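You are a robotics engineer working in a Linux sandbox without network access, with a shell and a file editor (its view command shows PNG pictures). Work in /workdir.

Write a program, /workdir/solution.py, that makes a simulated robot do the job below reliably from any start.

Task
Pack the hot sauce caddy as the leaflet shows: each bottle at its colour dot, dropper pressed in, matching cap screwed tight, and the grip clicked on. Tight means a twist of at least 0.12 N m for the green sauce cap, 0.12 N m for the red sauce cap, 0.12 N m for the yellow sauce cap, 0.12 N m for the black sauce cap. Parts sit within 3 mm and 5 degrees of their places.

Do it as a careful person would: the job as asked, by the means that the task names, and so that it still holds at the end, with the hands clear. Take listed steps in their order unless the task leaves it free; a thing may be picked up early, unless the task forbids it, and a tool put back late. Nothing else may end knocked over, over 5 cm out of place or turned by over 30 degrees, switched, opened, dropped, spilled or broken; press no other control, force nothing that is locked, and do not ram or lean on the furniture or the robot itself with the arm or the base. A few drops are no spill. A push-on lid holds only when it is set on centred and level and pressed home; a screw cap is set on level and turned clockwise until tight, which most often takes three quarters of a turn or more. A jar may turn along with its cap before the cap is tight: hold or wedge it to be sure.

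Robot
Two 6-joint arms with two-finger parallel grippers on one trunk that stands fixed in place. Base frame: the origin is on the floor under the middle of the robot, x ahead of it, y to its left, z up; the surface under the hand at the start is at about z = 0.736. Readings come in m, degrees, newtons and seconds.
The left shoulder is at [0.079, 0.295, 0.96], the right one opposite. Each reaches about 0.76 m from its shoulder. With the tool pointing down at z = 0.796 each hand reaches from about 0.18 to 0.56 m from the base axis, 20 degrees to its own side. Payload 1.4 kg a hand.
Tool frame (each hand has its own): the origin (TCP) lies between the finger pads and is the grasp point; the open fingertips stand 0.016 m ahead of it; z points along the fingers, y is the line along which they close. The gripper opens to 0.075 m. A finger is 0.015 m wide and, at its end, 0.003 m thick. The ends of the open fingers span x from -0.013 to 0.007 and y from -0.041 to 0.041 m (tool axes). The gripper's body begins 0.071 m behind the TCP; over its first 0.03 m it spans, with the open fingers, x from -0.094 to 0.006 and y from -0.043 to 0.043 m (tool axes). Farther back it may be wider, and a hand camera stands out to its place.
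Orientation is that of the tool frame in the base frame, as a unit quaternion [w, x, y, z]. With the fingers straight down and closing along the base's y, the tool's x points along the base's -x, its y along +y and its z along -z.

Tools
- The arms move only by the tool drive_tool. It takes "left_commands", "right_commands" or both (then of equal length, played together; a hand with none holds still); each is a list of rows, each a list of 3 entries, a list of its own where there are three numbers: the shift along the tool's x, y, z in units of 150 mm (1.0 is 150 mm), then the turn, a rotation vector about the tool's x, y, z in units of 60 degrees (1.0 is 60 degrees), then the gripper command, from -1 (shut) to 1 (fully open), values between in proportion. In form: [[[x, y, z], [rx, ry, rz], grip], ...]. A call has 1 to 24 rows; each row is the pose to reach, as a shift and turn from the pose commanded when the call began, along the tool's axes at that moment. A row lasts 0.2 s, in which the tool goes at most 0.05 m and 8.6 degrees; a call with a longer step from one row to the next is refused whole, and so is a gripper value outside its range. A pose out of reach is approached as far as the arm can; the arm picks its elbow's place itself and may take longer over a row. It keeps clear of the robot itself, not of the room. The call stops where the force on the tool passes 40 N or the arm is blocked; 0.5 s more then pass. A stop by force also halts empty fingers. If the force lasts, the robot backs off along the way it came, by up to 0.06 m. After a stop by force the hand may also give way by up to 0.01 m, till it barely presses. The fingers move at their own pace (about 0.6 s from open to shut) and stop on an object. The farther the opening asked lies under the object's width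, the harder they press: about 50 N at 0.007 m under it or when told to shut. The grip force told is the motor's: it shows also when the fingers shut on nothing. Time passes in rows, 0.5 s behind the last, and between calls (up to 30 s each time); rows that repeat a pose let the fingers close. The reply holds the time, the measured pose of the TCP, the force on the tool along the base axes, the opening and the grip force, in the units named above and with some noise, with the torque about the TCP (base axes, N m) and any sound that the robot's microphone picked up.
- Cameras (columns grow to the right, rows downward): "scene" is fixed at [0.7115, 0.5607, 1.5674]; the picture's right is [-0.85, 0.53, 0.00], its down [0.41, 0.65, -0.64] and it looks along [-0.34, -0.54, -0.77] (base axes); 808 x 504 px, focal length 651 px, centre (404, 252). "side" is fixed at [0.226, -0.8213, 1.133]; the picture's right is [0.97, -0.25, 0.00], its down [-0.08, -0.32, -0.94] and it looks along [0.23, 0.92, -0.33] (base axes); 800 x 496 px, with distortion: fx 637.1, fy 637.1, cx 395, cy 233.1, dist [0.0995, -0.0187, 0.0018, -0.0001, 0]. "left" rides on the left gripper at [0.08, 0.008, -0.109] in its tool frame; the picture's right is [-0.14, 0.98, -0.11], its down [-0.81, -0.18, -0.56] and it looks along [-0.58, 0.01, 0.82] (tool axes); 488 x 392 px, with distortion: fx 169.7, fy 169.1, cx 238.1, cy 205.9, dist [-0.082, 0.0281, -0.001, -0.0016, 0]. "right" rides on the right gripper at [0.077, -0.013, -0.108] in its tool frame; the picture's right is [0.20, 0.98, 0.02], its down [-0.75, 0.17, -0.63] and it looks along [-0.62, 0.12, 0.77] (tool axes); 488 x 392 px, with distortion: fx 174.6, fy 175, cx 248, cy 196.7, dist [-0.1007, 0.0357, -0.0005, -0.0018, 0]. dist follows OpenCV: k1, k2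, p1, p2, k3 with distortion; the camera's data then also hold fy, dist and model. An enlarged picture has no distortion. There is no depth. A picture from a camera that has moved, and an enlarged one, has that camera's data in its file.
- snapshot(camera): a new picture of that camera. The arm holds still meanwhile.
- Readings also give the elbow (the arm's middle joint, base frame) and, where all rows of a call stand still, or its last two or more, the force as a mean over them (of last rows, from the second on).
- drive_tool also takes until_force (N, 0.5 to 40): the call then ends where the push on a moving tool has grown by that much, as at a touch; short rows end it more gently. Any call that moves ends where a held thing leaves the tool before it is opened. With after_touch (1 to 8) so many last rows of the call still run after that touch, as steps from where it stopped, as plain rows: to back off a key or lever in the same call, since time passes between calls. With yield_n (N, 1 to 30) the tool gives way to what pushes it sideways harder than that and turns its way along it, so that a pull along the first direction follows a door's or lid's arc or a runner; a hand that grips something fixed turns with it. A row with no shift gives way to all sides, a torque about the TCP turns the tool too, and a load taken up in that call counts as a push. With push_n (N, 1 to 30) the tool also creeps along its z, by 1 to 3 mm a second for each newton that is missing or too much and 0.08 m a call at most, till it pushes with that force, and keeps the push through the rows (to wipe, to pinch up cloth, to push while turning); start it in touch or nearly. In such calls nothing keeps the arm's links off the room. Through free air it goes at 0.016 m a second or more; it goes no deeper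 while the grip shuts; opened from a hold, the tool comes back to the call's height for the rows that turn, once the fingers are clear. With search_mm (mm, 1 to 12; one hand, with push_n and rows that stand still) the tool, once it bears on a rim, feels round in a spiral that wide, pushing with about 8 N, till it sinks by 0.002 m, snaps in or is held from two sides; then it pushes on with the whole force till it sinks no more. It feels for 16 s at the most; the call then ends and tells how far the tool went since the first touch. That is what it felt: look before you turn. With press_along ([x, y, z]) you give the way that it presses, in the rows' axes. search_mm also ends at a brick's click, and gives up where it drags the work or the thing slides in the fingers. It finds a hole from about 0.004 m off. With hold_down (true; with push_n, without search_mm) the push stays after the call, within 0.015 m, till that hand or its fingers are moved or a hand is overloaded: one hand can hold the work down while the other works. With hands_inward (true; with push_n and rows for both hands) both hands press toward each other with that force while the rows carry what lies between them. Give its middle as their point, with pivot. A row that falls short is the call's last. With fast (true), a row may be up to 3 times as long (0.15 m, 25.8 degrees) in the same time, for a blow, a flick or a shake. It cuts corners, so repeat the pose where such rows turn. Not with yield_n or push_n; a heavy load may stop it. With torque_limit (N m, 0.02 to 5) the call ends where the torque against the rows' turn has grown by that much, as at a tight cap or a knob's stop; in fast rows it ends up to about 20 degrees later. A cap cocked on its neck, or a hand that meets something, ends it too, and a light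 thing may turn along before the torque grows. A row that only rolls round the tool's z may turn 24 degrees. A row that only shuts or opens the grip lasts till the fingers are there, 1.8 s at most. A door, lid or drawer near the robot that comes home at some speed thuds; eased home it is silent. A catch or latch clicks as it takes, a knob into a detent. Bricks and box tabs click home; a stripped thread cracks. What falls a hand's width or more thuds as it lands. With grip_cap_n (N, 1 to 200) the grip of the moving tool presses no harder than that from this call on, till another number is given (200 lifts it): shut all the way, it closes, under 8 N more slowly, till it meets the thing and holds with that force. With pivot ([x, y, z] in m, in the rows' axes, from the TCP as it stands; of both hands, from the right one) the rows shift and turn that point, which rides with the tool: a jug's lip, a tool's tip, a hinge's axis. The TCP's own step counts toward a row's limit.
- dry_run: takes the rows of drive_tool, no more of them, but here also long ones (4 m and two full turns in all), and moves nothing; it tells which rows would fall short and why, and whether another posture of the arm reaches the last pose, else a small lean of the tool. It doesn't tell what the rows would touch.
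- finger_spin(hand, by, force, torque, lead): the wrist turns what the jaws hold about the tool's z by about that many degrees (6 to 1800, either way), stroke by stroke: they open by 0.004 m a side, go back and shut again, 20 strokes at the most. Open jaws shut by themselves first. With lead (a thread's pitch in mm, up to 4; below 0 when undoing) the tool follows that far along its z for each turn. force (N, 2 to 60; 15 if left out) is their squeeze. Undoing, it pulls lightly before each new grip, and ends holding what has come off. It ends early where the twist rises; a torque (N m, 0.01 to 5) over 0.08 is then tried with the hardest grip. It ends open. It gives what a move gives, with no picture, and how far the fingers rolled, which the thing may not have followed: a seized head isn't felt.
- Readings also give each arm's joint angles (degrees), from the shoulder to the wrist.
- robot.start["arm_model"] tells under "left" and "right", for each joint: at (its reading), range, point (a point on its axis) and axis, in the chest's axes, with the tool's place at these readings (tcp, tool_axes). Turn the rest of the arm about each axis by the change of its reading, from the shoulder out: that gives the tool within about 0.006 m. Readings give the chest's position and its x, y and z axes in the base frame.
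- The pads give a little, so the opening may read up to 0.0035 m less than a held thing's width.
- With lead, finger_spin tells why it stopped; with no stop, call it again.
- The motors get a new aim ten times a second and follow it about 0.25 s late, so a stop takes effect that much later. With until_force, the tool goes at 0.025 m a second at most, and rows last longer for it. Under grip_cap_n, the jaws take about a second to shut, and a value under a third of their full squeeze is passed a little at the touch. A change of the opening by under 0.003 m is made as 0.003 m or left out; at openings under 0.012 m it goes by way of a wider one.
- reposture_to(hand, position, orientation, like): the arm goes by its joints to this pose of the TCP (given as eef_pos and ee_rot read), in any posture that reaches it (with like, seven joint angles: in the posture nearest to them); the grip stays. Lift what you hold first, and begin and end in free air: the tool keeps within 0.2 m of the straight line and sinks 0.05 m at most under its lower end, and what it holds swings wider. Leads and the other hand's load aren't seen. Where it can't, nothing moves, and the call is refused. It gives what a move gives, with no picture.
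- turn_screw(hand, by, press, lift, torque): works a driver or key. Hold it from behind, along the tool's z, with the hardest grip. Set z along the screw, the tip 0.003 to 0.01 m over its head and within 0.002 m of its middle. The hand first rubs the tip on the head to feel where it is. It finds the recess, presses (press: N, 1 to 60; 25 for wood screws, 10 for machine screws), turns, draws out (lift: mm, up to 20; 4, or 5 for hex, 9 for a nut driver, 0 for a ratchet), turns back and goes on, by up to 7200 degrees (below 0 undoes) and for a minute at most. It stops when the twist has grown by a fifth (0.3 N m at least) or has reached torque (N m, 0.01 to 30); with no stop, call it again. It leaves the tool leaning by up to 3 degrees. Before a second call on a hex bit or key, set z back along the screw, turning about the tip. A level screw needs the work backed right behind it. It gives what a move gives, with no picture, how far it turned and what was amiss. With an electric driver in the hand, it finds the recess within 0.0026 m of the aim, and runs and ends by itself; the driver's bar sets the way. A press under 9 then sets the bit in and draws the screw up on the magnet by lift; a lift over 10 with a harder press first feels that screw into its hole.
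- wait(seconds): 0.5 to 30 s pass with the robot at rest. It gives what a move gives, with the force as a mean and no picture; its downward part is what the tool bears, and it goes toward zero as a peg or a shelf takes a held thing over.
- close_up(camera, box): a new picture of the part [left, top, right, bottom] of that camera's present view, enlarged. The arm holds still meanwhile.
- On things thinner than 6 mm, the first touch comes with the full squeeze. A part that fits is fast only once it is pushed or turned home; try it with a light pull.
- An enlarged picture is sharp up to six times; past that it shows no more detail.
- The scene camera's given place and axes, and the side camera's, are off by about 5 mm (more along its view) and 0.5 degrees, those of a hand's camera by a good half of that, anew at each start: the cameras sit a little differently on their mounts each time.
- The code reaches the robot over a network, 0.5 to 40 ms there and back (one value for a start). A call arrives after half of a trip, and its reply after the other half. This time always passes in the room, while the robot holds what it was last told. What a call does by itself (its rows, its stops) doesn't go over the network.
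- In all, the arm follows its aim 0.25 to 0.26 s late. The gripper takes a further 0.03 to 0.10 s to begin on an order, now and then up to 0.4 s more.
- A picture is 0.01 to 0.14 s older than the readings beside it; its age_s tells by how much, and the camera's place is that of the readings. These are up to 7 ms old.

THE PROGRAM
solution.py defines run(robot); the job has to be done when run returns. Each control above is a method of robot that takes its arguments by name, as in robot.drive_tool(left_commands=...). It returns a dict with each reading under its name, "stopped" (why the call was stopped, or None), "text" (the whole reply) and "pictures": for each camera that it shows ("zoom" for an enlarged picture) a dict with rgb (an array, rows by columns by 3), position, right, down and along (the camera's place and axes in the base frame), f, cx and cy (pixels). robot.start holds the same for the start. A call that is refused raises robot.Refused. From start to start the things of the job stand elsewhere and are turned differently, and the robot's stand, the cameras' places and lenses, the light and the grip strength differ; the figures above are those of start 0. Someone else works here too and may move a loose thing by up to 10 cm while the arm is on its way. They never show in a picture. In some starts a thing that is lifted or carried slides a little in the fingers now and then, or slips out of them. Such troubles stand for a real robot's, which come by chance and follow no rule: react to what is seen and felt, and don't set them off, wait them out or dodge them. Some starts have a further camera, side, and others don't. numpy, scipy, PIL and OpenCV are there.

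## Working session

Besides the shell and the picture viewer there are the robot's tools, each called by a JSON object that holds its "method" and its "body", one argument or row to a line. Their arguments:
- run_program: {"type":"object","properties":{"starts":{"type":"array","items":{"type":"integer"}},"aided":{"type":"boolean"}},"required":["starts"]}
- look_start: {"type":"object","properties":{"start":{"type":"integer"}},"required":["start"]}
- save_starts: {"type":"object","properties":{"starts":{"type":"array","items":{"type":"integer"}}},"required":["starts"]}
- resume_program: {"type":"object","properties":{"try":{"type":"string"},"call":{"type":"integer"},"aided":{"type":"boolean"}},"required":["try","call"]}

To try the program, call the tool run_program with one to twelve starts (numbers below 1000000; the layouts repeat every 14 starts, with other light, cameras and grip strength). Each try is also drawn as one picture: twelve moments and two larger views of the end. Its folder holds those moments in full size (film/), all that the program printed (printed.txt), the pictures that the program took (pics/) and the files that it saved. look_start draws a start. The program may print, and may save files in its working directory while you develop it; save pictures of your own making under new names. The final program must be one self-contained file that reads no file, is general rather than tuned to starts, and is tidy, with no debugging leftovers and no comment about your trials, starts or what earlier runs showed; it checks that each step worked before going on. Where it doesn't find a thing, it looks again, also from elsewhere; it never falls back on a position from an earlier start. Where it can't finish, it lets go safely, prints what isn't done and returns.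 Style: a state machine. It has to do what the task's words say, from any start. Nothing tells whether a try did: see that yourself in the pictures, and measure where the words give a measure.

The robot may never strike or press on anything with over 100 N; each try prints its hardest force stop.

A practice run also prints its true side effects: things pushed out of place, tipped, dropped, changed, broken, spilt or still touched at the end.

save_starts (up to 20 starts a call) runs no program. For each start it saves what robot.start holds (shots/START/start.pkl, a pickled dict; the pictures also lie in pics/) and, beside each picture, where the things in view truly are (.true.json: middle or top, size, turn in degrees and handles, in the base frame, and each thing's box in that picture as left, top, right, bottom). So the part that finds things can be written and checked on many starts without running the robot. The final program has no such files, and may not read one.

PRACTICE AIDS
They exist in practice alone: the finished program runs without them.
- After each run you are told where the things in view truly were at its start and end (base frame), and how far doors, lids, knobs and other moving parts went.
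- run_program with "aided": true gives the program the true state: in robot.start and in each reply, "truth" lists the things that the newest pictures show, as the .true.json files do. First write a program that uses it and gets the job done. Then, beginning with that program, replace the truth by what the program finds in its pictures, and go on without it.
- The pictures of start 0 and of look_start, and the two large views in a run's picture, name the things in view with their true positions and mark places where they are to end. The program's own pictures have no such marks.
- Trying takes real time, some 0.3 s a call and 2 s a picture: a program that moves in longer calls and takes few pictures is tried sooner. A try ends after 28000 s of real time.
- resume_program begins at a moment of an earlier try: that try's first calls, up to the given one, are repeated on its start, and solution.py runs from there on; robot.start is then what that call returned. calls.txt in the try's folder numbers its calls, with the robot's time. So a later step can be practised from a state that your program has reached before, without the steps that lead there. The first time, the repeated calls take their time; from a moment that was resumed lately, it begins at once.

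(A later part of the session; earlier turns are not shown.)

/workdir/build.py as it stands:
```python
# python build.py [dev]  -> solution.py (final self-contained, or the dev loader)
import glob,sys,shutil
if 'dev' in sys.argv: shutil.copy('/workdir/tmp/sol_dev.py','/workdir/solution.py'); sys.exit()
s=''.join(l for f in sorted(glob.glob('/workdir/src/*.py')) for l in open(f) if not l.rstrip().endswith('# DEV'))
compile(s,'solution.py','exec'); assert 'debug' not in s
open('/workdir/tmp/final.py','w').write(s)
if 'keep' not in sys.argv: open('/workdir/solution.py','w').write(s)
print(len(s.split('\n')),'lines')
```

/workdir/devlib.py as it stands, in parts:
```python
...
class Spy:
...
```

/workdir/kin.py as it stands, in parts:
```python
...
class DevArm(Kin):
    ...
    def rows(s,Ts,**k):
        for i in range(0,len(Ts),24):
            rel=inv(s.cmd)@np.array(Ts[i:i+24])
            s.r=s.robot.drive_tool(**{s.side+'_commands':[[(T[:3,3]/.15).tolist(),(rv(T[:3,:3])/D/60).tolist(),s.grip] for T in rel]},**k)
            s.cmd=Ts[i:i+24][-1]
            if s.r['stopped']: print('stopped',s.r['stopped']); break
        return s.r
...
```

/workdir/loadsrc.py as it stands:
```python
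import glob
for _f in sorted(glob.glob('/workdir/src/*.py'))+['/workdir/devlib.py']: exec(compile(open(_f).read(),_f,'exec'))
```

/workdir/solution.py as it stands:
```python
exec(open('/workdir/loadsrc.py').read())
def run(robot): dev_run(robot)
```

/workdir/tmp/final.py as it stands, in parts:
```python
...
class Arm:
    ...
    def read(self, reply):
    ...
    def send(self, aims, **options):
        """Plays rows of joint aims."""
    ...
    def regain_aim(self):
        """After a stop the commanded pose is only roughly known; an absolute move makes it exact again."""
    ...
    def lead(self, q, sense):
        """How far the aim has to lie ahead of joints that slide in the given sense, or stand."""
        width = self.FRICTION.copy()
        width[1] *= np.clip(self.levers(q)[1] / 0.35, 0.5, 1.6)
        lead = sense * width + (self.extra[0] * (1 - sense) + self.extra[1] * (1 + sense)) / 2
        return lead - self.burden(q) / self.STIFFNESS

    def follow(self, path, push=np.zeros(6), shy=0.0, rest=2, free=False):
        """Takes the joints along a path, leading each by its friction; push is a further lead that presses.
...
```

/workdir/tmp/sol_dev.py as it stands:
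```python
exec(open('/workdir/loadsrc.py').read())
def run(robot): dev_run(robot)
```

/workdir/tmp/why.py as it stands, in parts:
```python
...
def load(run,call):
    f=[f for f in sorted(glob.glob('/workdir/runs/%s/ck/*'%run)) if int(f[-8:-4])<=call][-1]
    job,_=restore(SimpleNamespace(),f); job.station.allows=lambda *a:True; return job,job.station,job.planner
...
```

```bash
cd /workdir && python build.py dev && cat > tmp/q.py <<'E'
import pickle,glob,numpy as np
np.set_printoptions(precision=2,suppress=True,linewidth=150)
o=pickle.load(open(sorted(glob.glob('/workdir/runs/*/probe.pkl'))[-1],'rb')); rows=np.array([x[0] for x in o]); q0,step,a0,a1,q1=(np.degrees([x[k] for x in o]) for k in range(1,6))
miss=q1-q0-step
for r in sorted(set(rows)):
    k=rows==r; print(r,'rms',np.sqrt((miss[k]**2).mean(0)),'j3 vs daim',np.linalg.lstsq((a1-a0)[k],miss[k,2],rcond=None)[0])
for i in range(30,54): print(rows[i],'daim',(a1-a0)[i,1:4],'aim-q0',(a1-q0)[i,1:4],'dq',(q1-q0)[i,1:4])
E
python tmp/q.py
```

```text
1 rms [0.16 0.29 0.73 0.37 0.14 0.15] j3 vs daim [ 0.19  0.11 -0.04 -0.09 -0.05  0.01]
3 rms [0.12 0.38 0.74 0.35 0.13 0.11] j3 vs daim [ 0.23  0.12 -0.09  0.14  0.01  0.06]
6 rms [0.11 0.34 0.86 0.45 0.14 0.13] j3 vs daim [ 0.25  0.31  0.17  0.07 -0.04  0.13]
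1 daim [ 1.09 -0.54  0.66] aim-q0 [0. 0. 0.] dq [-0.01  0.71 -0.18]
3 daim [-1.61  0.71  0.8 ] aim-q0 [-1.6   0.    0.99] dq [-0.17 -0.19  0.18]
6 daim [-0.14 -0.19 -0.81] aim-q0 [-1.58  0.    0.  ] dq [-0.81  1.3   0.01]
1 daim [2.67 1.3  1.19] aim-q0 [1.9  0.   1.18] dq [ 1.09 -0.42  0.78]
3 daim [-2.68 -0.42 -1.45] aim-q0 [-1.87  0.   -1.04] dq [-0.52 -0.08 -0.26]
6 daim [ 1.35 -0.08 -0.39] aim-q0 [ 0.    0.   -1.17] dq [-0.4   0.94 -1.35]
1 daim [ 1.45  0.94 -0.18] aim-q0 [1.85 0.   0.  ] dq [0.71 0.36 0.05]
3 daim [-1.15  0.36  0.95] aim-q0 [0.  0.  0.9] dq [ 0.01 -0.52  0.89]
6 daim [ 1.55 -0.52 -0.01] aim-q0 [1.54 0.   0.  ] dq [ 0.44  1.2  -0.07]
1 daim [-1.1   0.   -1.15] aim-q0 [ 0.   -1.2  -1.08] dq [-0.04 -1.39 -0.14]
3 daim [-0.04 -0.19  1.99] aim-q0 [0.   0.   1.05] dq [-0.07  0.42  0.5 ]
6 daim [-0.07  0.42 -1.43] aim-q0 [ 0.    0.   -0.88] dq [ 0.07 -1.1   0.32]
1 daim [-1.44 -1.1   1.2 ] aim-q0 [-1.51  0.    0.  ] dq [ 0.   -0.2   0.12]
3 daim [ 1.51 -0.2  -0.7 ] aim-q0 [ 0.    0.   -0.82] dq [-0.01  0.36 -0.34]
6 daim [-0.01  0.36  0.48] aim-q0 [0. 0. 0.] dq [-0.11 -0.75  0.28]
1 daim [-0.11 -0.75 -0.83] aim-q0 [ 0.    0.   -1.11] dq [-0.01  0.09 -0.12]
3 daim [-0.01  0.09 -0.1 ] aim-q0 [ 0.    0.   -1.09] dq [ 0.11  0.28 -0.82]
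6 daim [-1.7   0.28  1.45] aim-q0 [-1.81  0.    1.19] dq [-0.56  0.11  0.27]
1 daim [ 1.25  0.11 -1.74] aim-q0 [ 0.    0.   -0.83] dq [-0.04  0.36 -0.31]
3 daim [-0.04  0.36 -0.68] aim-q0 [ 0.   0.  -1.2] dq [-0.    0.14 -0.66]
6 daim [1.53 0.14 0.54] aim-q0 [1.53 0.   0.  ] dq [ 0.17  0.07 -0.01]
1 daim [-2.92  0.07 -0.01] aim-q0 [-1.56  0.    0.  ] dq [-0.39  0.11  0.22]
3 daim [2.93 0.11 1.13] aim-q0 [1.76 0.   0.91] dq [0.56 0.52 0.27]
6 daim [-2.81  0.52  0.55] aim-q0 [-1.61  0.    1.19] dq [ 0.1  -2.09  2.08]
```

```bash
cd /workdir && cat > tmp/probe.py <<'E'
exec(open('/workdir/loadsrc.py').read())
def run(robot):
    robot=Spy(robot); job=Job(robot); st=job.station; a=st.arms[1]; a.regain_aim(); a.opening=.04; out=[]; rng=np.random.default_rng(1)
    home=np.array([-20,38,35,80,80,10])*DEG
    a.follow(np.linspace(a.q,np.array([-20,10,80,70,80,10])*DEG,12)[1:]); a.follow(np.linspace(a.q,home,12)[1:])
    for k in range(30):
        step=np.where(rng.random(6)<.7,np.sign(home-a.q+rng.normal(size=6)*.3*DEG),0)*rng.uniform(.15,.6,6)*DEG
        if abs(home[2]-a.q[2])<2.5*DEG: step[2]=0
        def go(kind,aim,n,step=np.zeros(6)):
            q0=a.q; aim0=a.aim; a.send([aim]*n); out.append((kind,q0,step,aim0,aim,a.q))
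        go(0,a.q+step+a.lead(a.q+step,np.sign(step)),2,step)
        a.opening=.02; go(1,a.aim,5)
        go(2,a.q,2)
        a.opening=.04; go(3,a.aim,5)
        go(4,a.aim+1e-4,2)
    pickle.dump(out,open('probe.pkl','wb'))
E
cp tmp/probe.py solution.py
```

```text
(no output)
```

{"method": "run_program", "body": {
  "starts": [43],
  "aided": true
}}

```text
start 43: the program ran to its end; ended at 194 s after 153 calls; force stops 0; side effects: none; picture: runs/048_start43/film.png
truly, at the start (base frame, m): sauce caddy middle [0.594, -0.051, 0.766], turned -94.0 degrees; low divider middle [0.541, -0.249, 0.772], turned 77.0 degrees; tall divider middle [0.582, -0.276, 0.833], turned 76.0 degrees; green sauce bottle middle [0.49, 0.128, 0.815], turned 137.0 degrees; red sauce bottle middle [0.619, 0.187, 0.815], turned 132.0 degrees; yellow sauce bottle middle [0.468, 0.243, 0.815], turned -8.0 degrees; black sauce bottle middle [0.568, 0.28, 0.815], turned -179.0 degrees; caddy grip middle [0.475, -0.194, 0.761], turned 161.0 degrees; dropper insert middle [0.474, -0.31, 0.758], turned -35.0 degrees; green sauce cap middle [0.374, 0.137, 0.765], turned -177.0 degrees; dropper insert middle [0.608, -0.377, 0.75], turned -142.0 degrees; red sauce cap middle [0.37, 0.292, 0.765], turned -127.0 degrees; dropper insert middle [0.509, -0.399, 0.749], turned -166.0 degrees; yellow sauce cap middle [0.413, 0.105, 0.765], turned -81.0 degrees; dropper insert middle [0.38, -0.297, 0.758], turned 72.0 degrees; black sauce cap middle [0.433, 0.195, 0.765], turned 97.0 degrees
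truly, at the end (base frame, m): sauce caddy middle [0.594, -0.051, 0.766], turned -94.0 degrees; low divider middle [0.541, -0.249, 0.772], turned 77.0 degrees; tall divider middle [0.582, -0.276, 0.833], turned 76.0 degrees; green sauce bottle middle [0.49, 0.128, 0.815], turned 137.0 degrees; red sauce bottle middle [0.619, 0.187, 0.815], turned 132.0 degrees; yellow sauce bottle middle [0.468, 0.243, 0.815], turned -8.0 degrees; black sauce bottle middle [0.568, 0.28, 0.815], turned -179.0 degrees; caddy grip middle [0.475, -0.194, 0.761], turned 161.0 degrees; dropper insert middle [0.474, -0.31, 0.758], turned -35.0 degrees; green sauce cap middle [0.374, 0.137, 0.765], turned -177.0 degrees; dropper insert middle [0.608, -0.377, 0.75], turned -142.0 degrees; red sauce cap middle [0.37, 0.292, 0.765], turned -127.0 degrees; dropper insert middle [0.509, -0.399, 0.749], turned -166.0 degrees; yellow sauce cap middle [0.413, 0.105, 0.765], turned -81.0 degrees; dropper insert middle [0.38, -0.297, 0.758], turned 72.0 degrees; black sauce cap middle [0.433, 0.195, 0.765], turned 97.0 degrees
```

```bash
cd /workdir && python build.py dev && python tmp/q.py | cut -c1-100 | head -20
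```

```text
0 rms [0.16 0.28 0.67 0.36 0.18 0.12] j3 vs daim [ 0.05  0.16  0.38  0.03 -0.24  0.04]
1 rms [0.07 0.37 0.31 0.24 0.13 0.16] j3 vs daim [0. 0. 0. 0. 0. 0.]
2 rms [0.08 0.08 0.55 0.12 0.06 0.06] j3 vs daim [ 0.27 -0.03  0.47  0.13 -0.16  0.49]
3 rms [0.03 0.04 0.3  0.16 0.03 0.02] j3 vs daim [0. 0. 0. 0. 0. 0.]
4 rms [0.03 0.03 0.1  0.03 0.01 0.02] j3 vs daim [-1.25e+11 -6.17e+12 -1.21e+13 -2.96e+12  4.05e+12 
0 daim [-1.8   0.48 -1.04] aim-q0 [-1.83  0.   -0.97] dq [-0.44  0.62 -0.33]
1 daim [0. 0. 0.] aim-q0 [-1.39 -0.62 -0.65] dq [ 0.02 -0.03  0.02]
2 daim [1.41 0.6  0.66] aim-q0 [0. 0. 0.] dq [ 0.06  0.13 -0.07]
3 daim [0. 0. 0.] aim-q0 [-0.06 -0.13  0.07] dq [-0.05  0.14 -0.06]
4 daim [0.01 0.01 0.01] aim-q0 [ 0.   -0.27  0.13] dq [ 0.01 -0.06  0.05]
0 daim [-1.53  0.21 -0.95] aim-q0 [-1.54  0.   -0.87] dq [-0.29  0.3  -0.7 ]
1 daim [0. 0. 0.] aim-q0 [-1.25 -0.3  -0.16] dq [-0.1   0.28 -0.24]
2 daim [ 1.16  0.58 -0.08] aim-q0 [0. 0. 0.] dq [0.02 0.05 0.03]
3 daim [0. 0. 0.] aim-q0 [-0.02 -0.05 -0.03] dq [-0.04  0.1  -0.04]
4 daim [0.01 0.01 0.01] aim-q0 [ 0.03 -0.15  0.01] dq [ 0.03 -0.06  0.  ]
0 daim [-1.68  0.09  1.04] aim-q0 [-1.68  0.    1.05] dq [-0.06 -0.25  0.23]
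1 daim [0. 0. 0.] aim-q0 [-1.62  0.25  0.83] dq [-0.01  0.04  0.14]
2 daim [ 1.61 -0.21 -0.68] aim-q0 [0. 0. 0.] dq [-0.03  0.23 -0.13]
3 daim [0. 0. 0.] aim-q0 [ 0.03 -0.23  0.13] dq [-0.01 -0.23 -0.05]
4 daim [0.01 0.01 0.01] aim-q0 [0.05 0.01 0.18] dq [-0.02  0.03 -0.02]
```

```bash
cd /workdir && wc -l src/*.py && ls runs | tail -30 && df -h . | tail -1
```

```text
   105 src/00_base.py
   115 src/10_shape.py
   402 src/20_vision.py
   317 src/30_kit.py
   332 src/40_arm.py
   223 src/50_station.py
   167 src/55_search.py
   306 src/60_plan.py
   340 src/70_skills.py
   271 src/80_job.py
  2578 total
043_start14
043_start16
043_start18
043_start19
043_start22
043_start23
043_start24
043_start25
044_start19
044_start28
044_start29
044_start31
044_start33
044_start34
045_start35
045_start37
045_start38
045_start39
045_start40
045_start41
046_start38
046_start42
046_start43
046_start44
046_start45
046_start47
046_start52
046_start53
047_start43
048_start43
/dev/vda        252G   15G   68G  18% /
```

```bash
cd /workdir && cat src/55_search.py
```

```text
# ---------------------------------------------------------------- searching

class Search:
    """Looks for things all over the table, in one wide view from each camera. The arms hold still meanwhile."""

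    def __init__(self, station):
        self.station, self.refuted = station, []
        points = np.vstack([station.workspace(0.04) + height * UP for height in (0, 0.16)])
        self.views = [view for view in (camera.panorama(points) for camera in station.cameras.values()) if view]

    def score(self, part, poses, shifts, grain, views, outline=True):
        """How much the views look like the part at each sized pose under each shift."""
        kind, total, middles = part.kind, 0, apply(poses, [part.shape.centre])[:, 0]
        for view in views:
            shrink = max(1, round(0.45 * grain * view.f / np.median(norm(middles - view.eye))))
            tints = view.tinted(shrink, part.colour or kind.tint)
            score = view.sample(tints, shrink, apply(poses, kind.core), 0, shifts)
            if outline:
                toward = unit(np.einsum("ij,ijk->ik", view.eye - middles, poses[:, :3, :3]))
                angles = np.round(np.array([heading(toward), np.arcsin(toward[:, 2])]).T / (10 * DEG)).astype(int)
                points, tangents = np.swapaxes([part.shape.sketch(*a) for a in angles.tolist()], 0, 1)
                points, ahead = apply(poses, points), apply(poses, points + MM * tangents)
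                across = heading(view.project(ahead)[0] - view.project(points)[0]) / np.pi + 0.5
                layers = np.round(across * view.BINS) % view.BINS
                edges = view.sample(view.ridges(shrink), shrink, points, layers, shifts)
                score = np.sqrt(np.clip(score, 0.02, 0.5) * 2) * (edges + 0.03)
            total = total + score
        return total / (len(views) + 0.5)

    @staticmethod
    def variants(part, rests):
        """The sized poses in which a part can rest over the origin, at every yaw that looks different.

        Of yaws that look alike, it is the one nearest to the part's last. What isn't packed faces the robot.
        """
        kind, scale, poses = part.kind, part.scale, []
        for R in rests:
            T = kind.resting(R, scale, kind.shape.centre) * [scale, scale, scale, 1]
            span = 2 * np.pi / (len(kind.turns) if abs(R[2, 2]) > 0.99 else 1)
            reach = norm(apply(T, kind.shape.vertices)[:, :2]).max()
            yaws = np.linspace(-span / 2, span / 2, int(0.7 * span * reach / kind.grain) + 1, False)
            poses += list(pose(rot(2, heading(part.pose[:3, 0]) + yaws)) @ T)
        return np.array([T for T in poses if kind.grasps or abs(heading(T[:3, 0])) < 40 * DEG])

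    def best(self, part, poses, shifts, grain, views, count=1):
        """The best scores among shifted poses, with the poses; none of them close to a better one."""
        load = [other for other in self.station.parts if other is part or other.rides_on([part]) and not other.kind.small]
        scores = np.mean([self.score(each, poses @ inv(part.sized) @ each.sized, shifts, grain, views) for each in load], 0)
        poses, scores = shifted(poses, shifts[scores.argmax(1)]), scores.max(1)
        middles, found = apply(poses, [part.shape.centre])[:, 0], []
        while len(found) < count and scores.max() > -np.inf:
            k = scores.argmax()
            found.append((scores[k], poses[k]))
            scores[norm(middles - middles[k]) < 3 * grain + 0.005] = -np.inf
        return found

    def refine(self, part, T, views):
        """The best score near a sized pose, and the best pose; for a small part, one for each way it can rest."""
        kind, middle, steps = part.kind, apply(T, [part.shape.centre]), np.arange(-2, 3)
        if kind.small:
            views = [view for view in views if view.inside(view.project(middle)[0])[0]
                     and not self.station.hidden(middle, view.eye)[0]] or views
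            shifts = corners(2 * steps, 2 * steps, np.arange(6) * 2.5) * MM + [*middle[0, :2], self.station.level]
            scores, poses = zip(*(self.best(part, shifted(self.variants(part, [R]), shifts[0]), shifts - shifts[0],
                                            kind.grain, views)[0] for R in kind.rests))
            return max(scores[0], 0.9 * max(scores)), poses
        for grain in kind.grain * np.array((0.6,) if kind.grasps else (1, 0.7, 0.45, 0.25)):
            moves = steps * grain / 2
            yaws = np.add.outer(moves[1:4] / part.radius, (0, np.pi) if kind.round else 0).ravel()
            shifts = corners(moves, moves, moves[1:4] if kind.grasps else (0,))
            score, T = self.best(part, pose(rot(2, yaws), middle) @ shifted(T, -middle), shifts, grain, views)[0]
        return score, [T]

    def candidates(self, part, rests, views):
        """Likely scores and sized poses of a part that rests on the table or on a board."""
        kind, station = part.kind, self.station
        tiles, steps = station.workspace(8 * kind.grain), (np.arange(8) - 3.5) * kind.grain
        tiles = tiles[(tiles[:, 0] > 0.55) & (np.abs(tiles[:, 1]) < 0.4)] if kind is LEAFLET else tiles
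        shifts = corners(steps, steps, (0,) if kind in GROUNDED else (0, BOARD_TOP * MM * station.scale))
        variants = self.variants(part, rests)
        specks = pose(np.eye(3) * 0.01, tiles + apply(variants[0], kind.core).mean(0) * UP)
        tints = self.score(part, specks, shifts, kind.grain, views, outline=False).max(1)
        poses = shifted(variants, tiles[tints >= 0.15 * tints.max(), None]).reshape(-1, 4, 4)
        rough = [T for _, T in self.best(part, poses, shifts, kind.grain, views, 40) if self.vacant(part, T)]
        return [self.refine(part, T, views) for T in rough[:24 if kind.grasps else 5]]

    def vacant(self, part, T):
        """Whether a part at a sized pose would stay out of the things that are known."""
        points = apply(T, np.vstack([part.kind.core, [part.shape.centre]]))
        return all(other.shape.distance(apply(inv(other.sized), points)).min() > 0 for other in self.station.known()
                   if other.kind.grasps or part.kind in GROUNDED)

    def outline(self, board):
        """Finds the sides of the board on which bottles and caps stand, as the clearest straight edges round them."""
        station, half = self.station, board.shape.vertices.max(0) * board.scale
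        spots = [part.spot() for part in station.bottles + station.caps if part.found]
        spots = [spot for spot in spots if spot[2] > station.level + half[2] / 2]
        if not spots:
            return False
        T = pose(p=(*np.mean(spots, 0)[:2], station.level))
        sides, reach = np.full(4, 0.08), np.arange(50, 240, 1.5) * MM
        for span, count in ((42, 29), (3, 7), (0.8, 5)):
            yaws, scores = np.linspace(-span, span, count) * DEG, np.zeros((count, 4, len(reach)))
            for k, view in itertools.product(range(4), self.views):
                frames = T @ pose(rot(2, yaws + k * np.pi / 2))
                points = apply(frames, corners(reach, np.linspace(-sides[k - 1], sides[k - 3], 18)[1:-1], half[2:]))
                inner, outer = (np.float32(view.project(points + by * frames[:, None, :3, 0])[0]) for by in (-0.002, 0.002))
                change = np.subtract(*(cv2.remap(view.tone, p, None, cv2.INTER_LINEAR) for p in (inner, outer)))
                seen = view.shows(inner) & view.shows(outer)
                for flags, some in zip(seen, points):
                    flags[flags] = ~station.hidden(some[flags], view.eye, board, 4 * MM)
                change = (change * seen[..., None]).reshape(count, len(reach), -1, 3).mean(2)
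                scores[:, k] += np.sqrt(norm(change) + 4) * (reach > apply(inv(frames), spots)[..., :1].max(1))
            best = scores.max(2).sum(1).argmax()
            T, sides = T @ pose(rot(2, yaws[best])), reach[scores[best].argmax(1)]
        station.attach(board, station.table, spread(3, 0, 0, 2), T @ pose(p=(*(sides[:2] - sides[2:]) / 2, 0)))
        board.offset = np.diag([*(sides[:2] + sides[2:]) / (2 * half[:2]), 1, 1])
        return True

    def confirm(self, part, poses):
        """If close views bear out a part at one of some sized poses, it is found and located there."""
        station = self.station
        T, *others = np.array(poses) / [*[part.scale] * 3, 1]
        sigma = spread(3, 3, 0.15 / part.radius, 0.2 / part.radius)
        if part.kind in GROUNDED:
            T[2, 3], sigma = station.level, spread(3, 0, 0, 2) if station.known() else spread(20, 0, 0, 5)
            turned = heading((inv(part.pose) @ T)[:3, 0])
            others = [T @ pose(rot(2, -np.copysign(np.pi / 2, turned)))]
        if part.kind is CAP:
            others.append(part.flips(others[0])[1])
        standard, last = max((0.79 if station.known() else 0.85) - 0.03 * part.misses, 0.7), part.pose
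        station.attach(part, station.table, sigma, T)
        part.found = True
        if part.colour:
            colours = station.colours(apply(part.sized, part.kind.core), self.views, part)
            part.found = max(COLOURS, key=lambda colour: likeness(colours, colour).sum()) == part.colour
        if part.found and part.kind.grasps:
            views = station.photograph(part, [])
            least = min(len(station.exposing(part, views, station.blockers(), 0.55)) // 2, 1 + part.kind.small)
            part.found = station.locate(part, views, least + 1, others, standard=standard) > 0
        if not part.found:
            station.attach(part, station.table, sigma, last)
        elif part.kind.mouth:
            station.find_mouth(part)

    def find(self, part):
        """Finds a part wherever it stands or lies. Until something is known, the cameras don't agree closely."""
        if part.kind is BOARD:
            part.found = self.outline(part)
            return
        groups = [self.views] if self.station.known() else [[view] for view in self.views]
        upright, *others = part.kind.rests
        for rests in [[upright]] + [others] * (len(others) > 0 and not part.kind.small):
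            found = [candidate for views in groups for candidate in self.candidates(part, rests, views)]
            found = [(score, poses) for score, poses in found if score > 0.1 and not any(
                kind is part.kind and norm(place - poses[0][:3, 3]) < 0.01 for kind, place in self.refuted)]
            for score, poses in sorted(found, key=lambda candidate: -candidate[0])[:3]:
                debug("candidate", part, "%.2f" % score, poses[0][:3, 3] / MM)  # DEV
                self.confirm(part, poses)
                if part.found:
                    part.misses = 0
                    return
                if not part.colour:
                    self.refuted.append((part.kind, poses[0][:3, 3]))
        part.misses += 1
```

```bash
cd /workdir && cat src/50_station.py
```

```text
# ---------------------------------------------------------------- the robot and what it knows of the table

GOOD_FIT = 0.64


class Station:
    """The arms, the cameras and the estimate of where everything is."""

    def __init__(self, robot):
        self.robot, self.estimator = robot, Estimator()
        self.arms = [Arm(self, side) for side in ("left", "right")]
        self.cameras = {arm.side: Camera(robot, arm.side, arm.mount) for arm in self.arms}
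        for name, picture in robot.start["pictures"].items():
            if name not in self.cameras:
                frame = Frame(self.estimator, None, camera_pose(picture), spread(7, 7, 0.5, 0.5))
                self.cameras[name] = Camera(robot, name, frame)
        self.table = Frame(self.estimator, None, pose(p=(0, 0, 0.738)), spread(0, 9, 0, 0))
        self.trunk = Body(trunk_shape(), Frame(self.estimator))
        self.parts, self.sounds, self.spots, self.mishaps = [], [], [], []
        self.caddy = self.add(CADDY)
        self.bottles = [self.add(BOTTLE, colour, self.caddy) for colour in COLOURS]
        self.tall, self.low = self.add(TALL_DIVIDER, base=self.caddy), self.add(LOW_DIVIDER, base=self.caddy)
        self.grip = self.add(GRIP, base=self.tall)
        self.caps = [self.add(CAP, bottle.colour, bottle) for bottle in self.bottles]
        self.boards, self.leaflet = [self.add(PARTS_BOARD), self.add(BOARD)], self.add(LEAFLET)
        self.droppers = [self.add(DROPPER, base=bottle) for bottle in self.bottles]

    def add(self, kind, colour=None, base=None):
        self.parts.append(Part(kind, Frame(self.estimator, self.table), colour, base))
        return self.parts[-1]

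    @property
    def scale(self):
        return self.estimator.scale

    @property
    def level(self):
        return self.table.world()[2, 3]

    def call(self, control, **arguments):
        reply = getattr(self.robot, control)(**arguments)
        for arm in self.arms:
            arm.read(reply)
        self.sounds += [str(reply["heard"])] if reply.get("heard") else []
        return reply

    def partner(self, arm):
        return self.arms[arm is self.arms[0]]

    def allows(self, arm, q, path):
        """Whether the robot lets an arm stand at joints while the other goes along a path, with some room to spare."""
        other, path = self.partner(arm), np.add([*path[::2], path[-1]], 1.5 * DEG * np.eye(6)[0])
        way = [*np.linspace(other.aim, path[0] * [0, 1, 1, 1, 1, 1], 13)[1:], *path]
        stay = [*q + np.outer(np.linspace(1, 0, 13)[1:] ** 2, arm.aim - q), *[q] * len(path)]
        return "the other" not in self.robot.dry_run(**arm.commands(stay), **other.commands(way))["text"]

    def fixed_cameras(self):
        return [camera for camera in self.cameras.values() if not camera.frame.parent]

    def workspace(self, step):
        """A grid on the part of the table that the hands can reach."""
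        return corners(np.arange(0.23, 0.75 + step / 2, step), np.arange(-0.58, 0.65 + step / 2, step), (self.level,))

    def known(self):
        return [part for part in self.parts if part.known]

    def blockers(self):
        return self.known() + [body for arm in self.arms for body in (*arm.fingers, arm.palm, arm.wrist, arm)]

    def attach(self, part, parent, sigma, T=None):
        """From now on the part moves with a parent frame."""
        part.frame.place(parent, inv(parent.world()) @ (part.pose if T is None else T), sigma)

    def fit(self, body, views, coarse, blockers):
        """Pulls the estimate being tried to the edges in the views; gives their traces."""
        stages = [(2 * coarse + 3, (1.5 * coarse + 1, coarse + 0.5))] if coarse else []
        for reach, widths in stages + [(4, (1.8, 1.3, 1.3))]:
            traces = [t for t in (Trace(view, body, blockers) for view in views) if len(t.ids) >= 16]
            for trace in traces:
                trace.search(reach)
            for width in widths if traces else ():
                self.estimator.solve(*map(sum, zip(*(trace.equations(width) for trace in traces))))
        return traces

    def match(self, body, view, blockers):
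        """The merit of the best fit of a body in one view, and the state that it leads to."""
        estimator, best = self.estimator, (0, None)
        trace = Trace(view, body, blockers)
        for guess, coarse in [(estimator.kept, 1)] + trace.guesses() if len(trace.ids) >= 16 else ():
            estimator.x = guess
            for fitted in self.fit(body, [view], coarse, blockers):
                merit = fitted.merit - 0.003 * estimator.surprise
                if merit > best[0]:
                    best = merit, estimator.outcome()
        estimator.x = estimator.kept
        return best

    @staticmethod
    def exposing(body, views, blockers, share=0.22):
        """The views that show more than a share of a body's edges, the best first."""
        traces = [t for t in (Trace(view, body, blockers) for view in views) if len(t.ids) >= 24 and t.share > share]
        return [t.view for t in sorted(traces, key=lambda t: -t.share)]

    def consensus(self, body, views, blockers):
        """The worth of a body's best fit to several views together, the views that agree, and the estimate."""
        views = self.exposing(body, views, blockers)
        estimator, start, best = self.estimator, self.estimator.state(), (0, [], None)
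        for lead in range(len(views)):
            merits, agreeing = [], []
            for view in views[lead:] + views[:lead]:
                merit, state = self.match(body, view, blockers)
                merits.append(merit)
                if merit >= GOOD_FIT:
                    estimator.restore(state)
                    agreeing.append(view)
                elif not agreeing:
                    break
            worth = np.maximum(np.subtract(merits, 0.5), 0).sum()
            if agreeing and worth > best[0]:
                best = worth, agreeing, estimator.x
            estimator.restore(start)
            if min(merits) > GOOD_FIT + 0.1:
                break
        return best

    def locate(self, body, views, least=1, others=(), blockers=None, standard=0.0):
        """Fits a body to the views that bear it out, if there are enough and they aren't outvoted; tells how many do.

        Unless it fits very well, other poses are tried for it too, and taken if they fit clearly better.
        """
        blockers, estimator, frame = self.blockers() if blockers is None else blockers, self.estimator, body.frame
        worth, agreeing, x = self.consensus(body, views, blockers)
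        if len(others) and (len(agreeing) < 2 or worth < 0.39 * len(agreeing)):
            kept, worth = frame.T, 1.12 * worth
            for T in others:
                frame.T = inv(frame.parent.world()) @ T
                rival = self.consensus(body, views, blockers)
                if rival[0] > worth:
                    debug("  rival %.2f > %.2f" % (rival[0], worth))  # DEV
                    kept, (worth, agreeing, x) = frame.T, rival
            frame.T = kept
        first = [t for t in (Trace(view, body, blockers) for view in views) if len(t.ids) >= 24 and t.share > 0.22]  # DEV
        traces, against = [], set(self.exposing(body, views, blockers, 0.7)) - set(agreeing)
        if len(agreeing) >= max(least, len(against)):
            estimator.x = x
            traces = self.fit(body, agreeing, 0, blockers)
            traces = traces if sum(trace.merit - standard for trace in traces) > 0 else []
        debug_fit(self, body, first, traces)  # DEV
        estimator.restore(estimator.outcome() if traces else estimator.state())
        estimator.commit()
        return len(traces)

    def hidden(self, points, eye, body=None, grow=0.0):
        """Whether something that is known, other than a body, lies between each point and the eye."""
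        return np.any([other.hides(points, eye, grow) for other in self.blockers() if other is not body], 0)

    def colours(self, points, views, body=None):
        """The colours that the views show at the points."""
        found = [np.zeros((0, 3))]
        for view in views:
            pixels = view.project(points)[0]
            x, y = pixels[view.inside(pixels) & ~self.hidden(points, view.eye, body)].round().astype(int).T
            found.append(view.rgb[y, x])
        return np.vstack(found)

    def doubt(self, body, camera):
        """The standard deviation of a body's place as a camera would see it."""
        M = body.frame.twist() - camera.frame.twist()
        M = M[:3] - cross_matrix(body.centre) @ M[3:]
        M = cross_matrix(unit(body.centre - camera.frame.world()[:3, 3])) @ M
        return np.sqrt(np.linalg.eigvalsh(M @ self.estimator.P @ M.T)[-1])

    def photograph(self, body, taken, cameras=None):
        """Close views of a body from every camera that can see it; views already taken are used again."""
        outline = apply(body.sized, body.shape.vertices)
        points = apply(body.sized, body.kind.cloud[::len(body.kind.cloud) // 40 + 1])
        views = []
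        for camera in cameras or self.cameras.values():
            eye, pad = camera.frame.world()[:3, 3], 3 * self.doubt(body, camera) + 6 * MM
            box = camera.box_around(outline, pad)
            if box is None or self.hidden(points, eye, body).mean() > 0.85:
                continue
            wanted = camera.f * camera.size[0] / (box[2] - box[0])
            fitting = [view for view in taken if view.frame is camera.frame and view.f > 0.7 * wanted
                       and view.inside(view.project(outline)[0], pad * view.f / norm(body.centre - eye)).all()]
            views.append(fitting[0] if fitting else camera.shoot(box))
        taken += views
        return views

    def look(self, *parts):
        """Locates parts near where they are thought to be; tells for each how many cameras saw it."""
        taken = []
        return [self.locate(part, self.photograph(part, taken), others=self.rivals(part),
                            standard=0.78 * (part.kind.small and part.frame.parent is self.table)) for part in parts]

    def rivals(self, part):
        """Other poses that a part may have: slid in the fingers, or if it is small and loose, the other way round."""
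        if part.frame.parent not in self.arms:
            clear = part.kind is CAP or min(norm(arm.world()[:3, 3] - part.centre) for arm in self.arms) < 0.1
            return part.flips(part.pose)[1:] if part.kind.small and clear and not part.entered else []
        pinch = part.frame.parent.world() @ pose(p=PAD)
        turns = np.array([-22, -13, -6, 6, 13, 22] if not part.kind.small else [-14, 14]) * DEG
        return [*(pinch @ pose(rot(1, turns)) @ inv(pinch) @ part.pose), shifted(part.pose, -7 * MM * UP)]

    def find_mouth(self, part):
        """Takes a hollow part's mouth to be where it looks darkest; one that no camera faces counts as rather dark."""
        views, poses, darkness = self.photograph(part, []), part.flips(part.pose), []
        for T in poses:
            shades = [[self.colours(apply(T, points * MM * part.scale), [view], part).max(1) for points in part.kind.mouth]
                      for view in views if unit(view.eye - T[:3, 3]) @ T[:3, 2] < -0.35]
            ratios = [(np.median(rim) + 10) / (np.median(inner) + 10) for inner, rim in shades if len(inner) * len(rim) > 40]
            darkness.append(np.mean(ratios or [1.45]))
            debug("mouth", part, "tilt %.0f" % (tilt_of(T) / DEG), *("%.2f" % r for r in ratios))  # DEV
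        part.frame.T = inv(part.frame.parent.world()) @ poses[np.argmax(darkness)]

    def calibrate_mount(self, arm):
        """Finds where a hand's camera truly sits from how it sees the fingers."""
        camera = self.cameras[arm.side]
        outline = Body(fingers_outline(arm.gap / MM), arm)
        view = camera.shoot(camera.box_around(apply(outline.pose, outline.shape.points), 0.012))
        return self.locate(outline, [view], blockers=())
```

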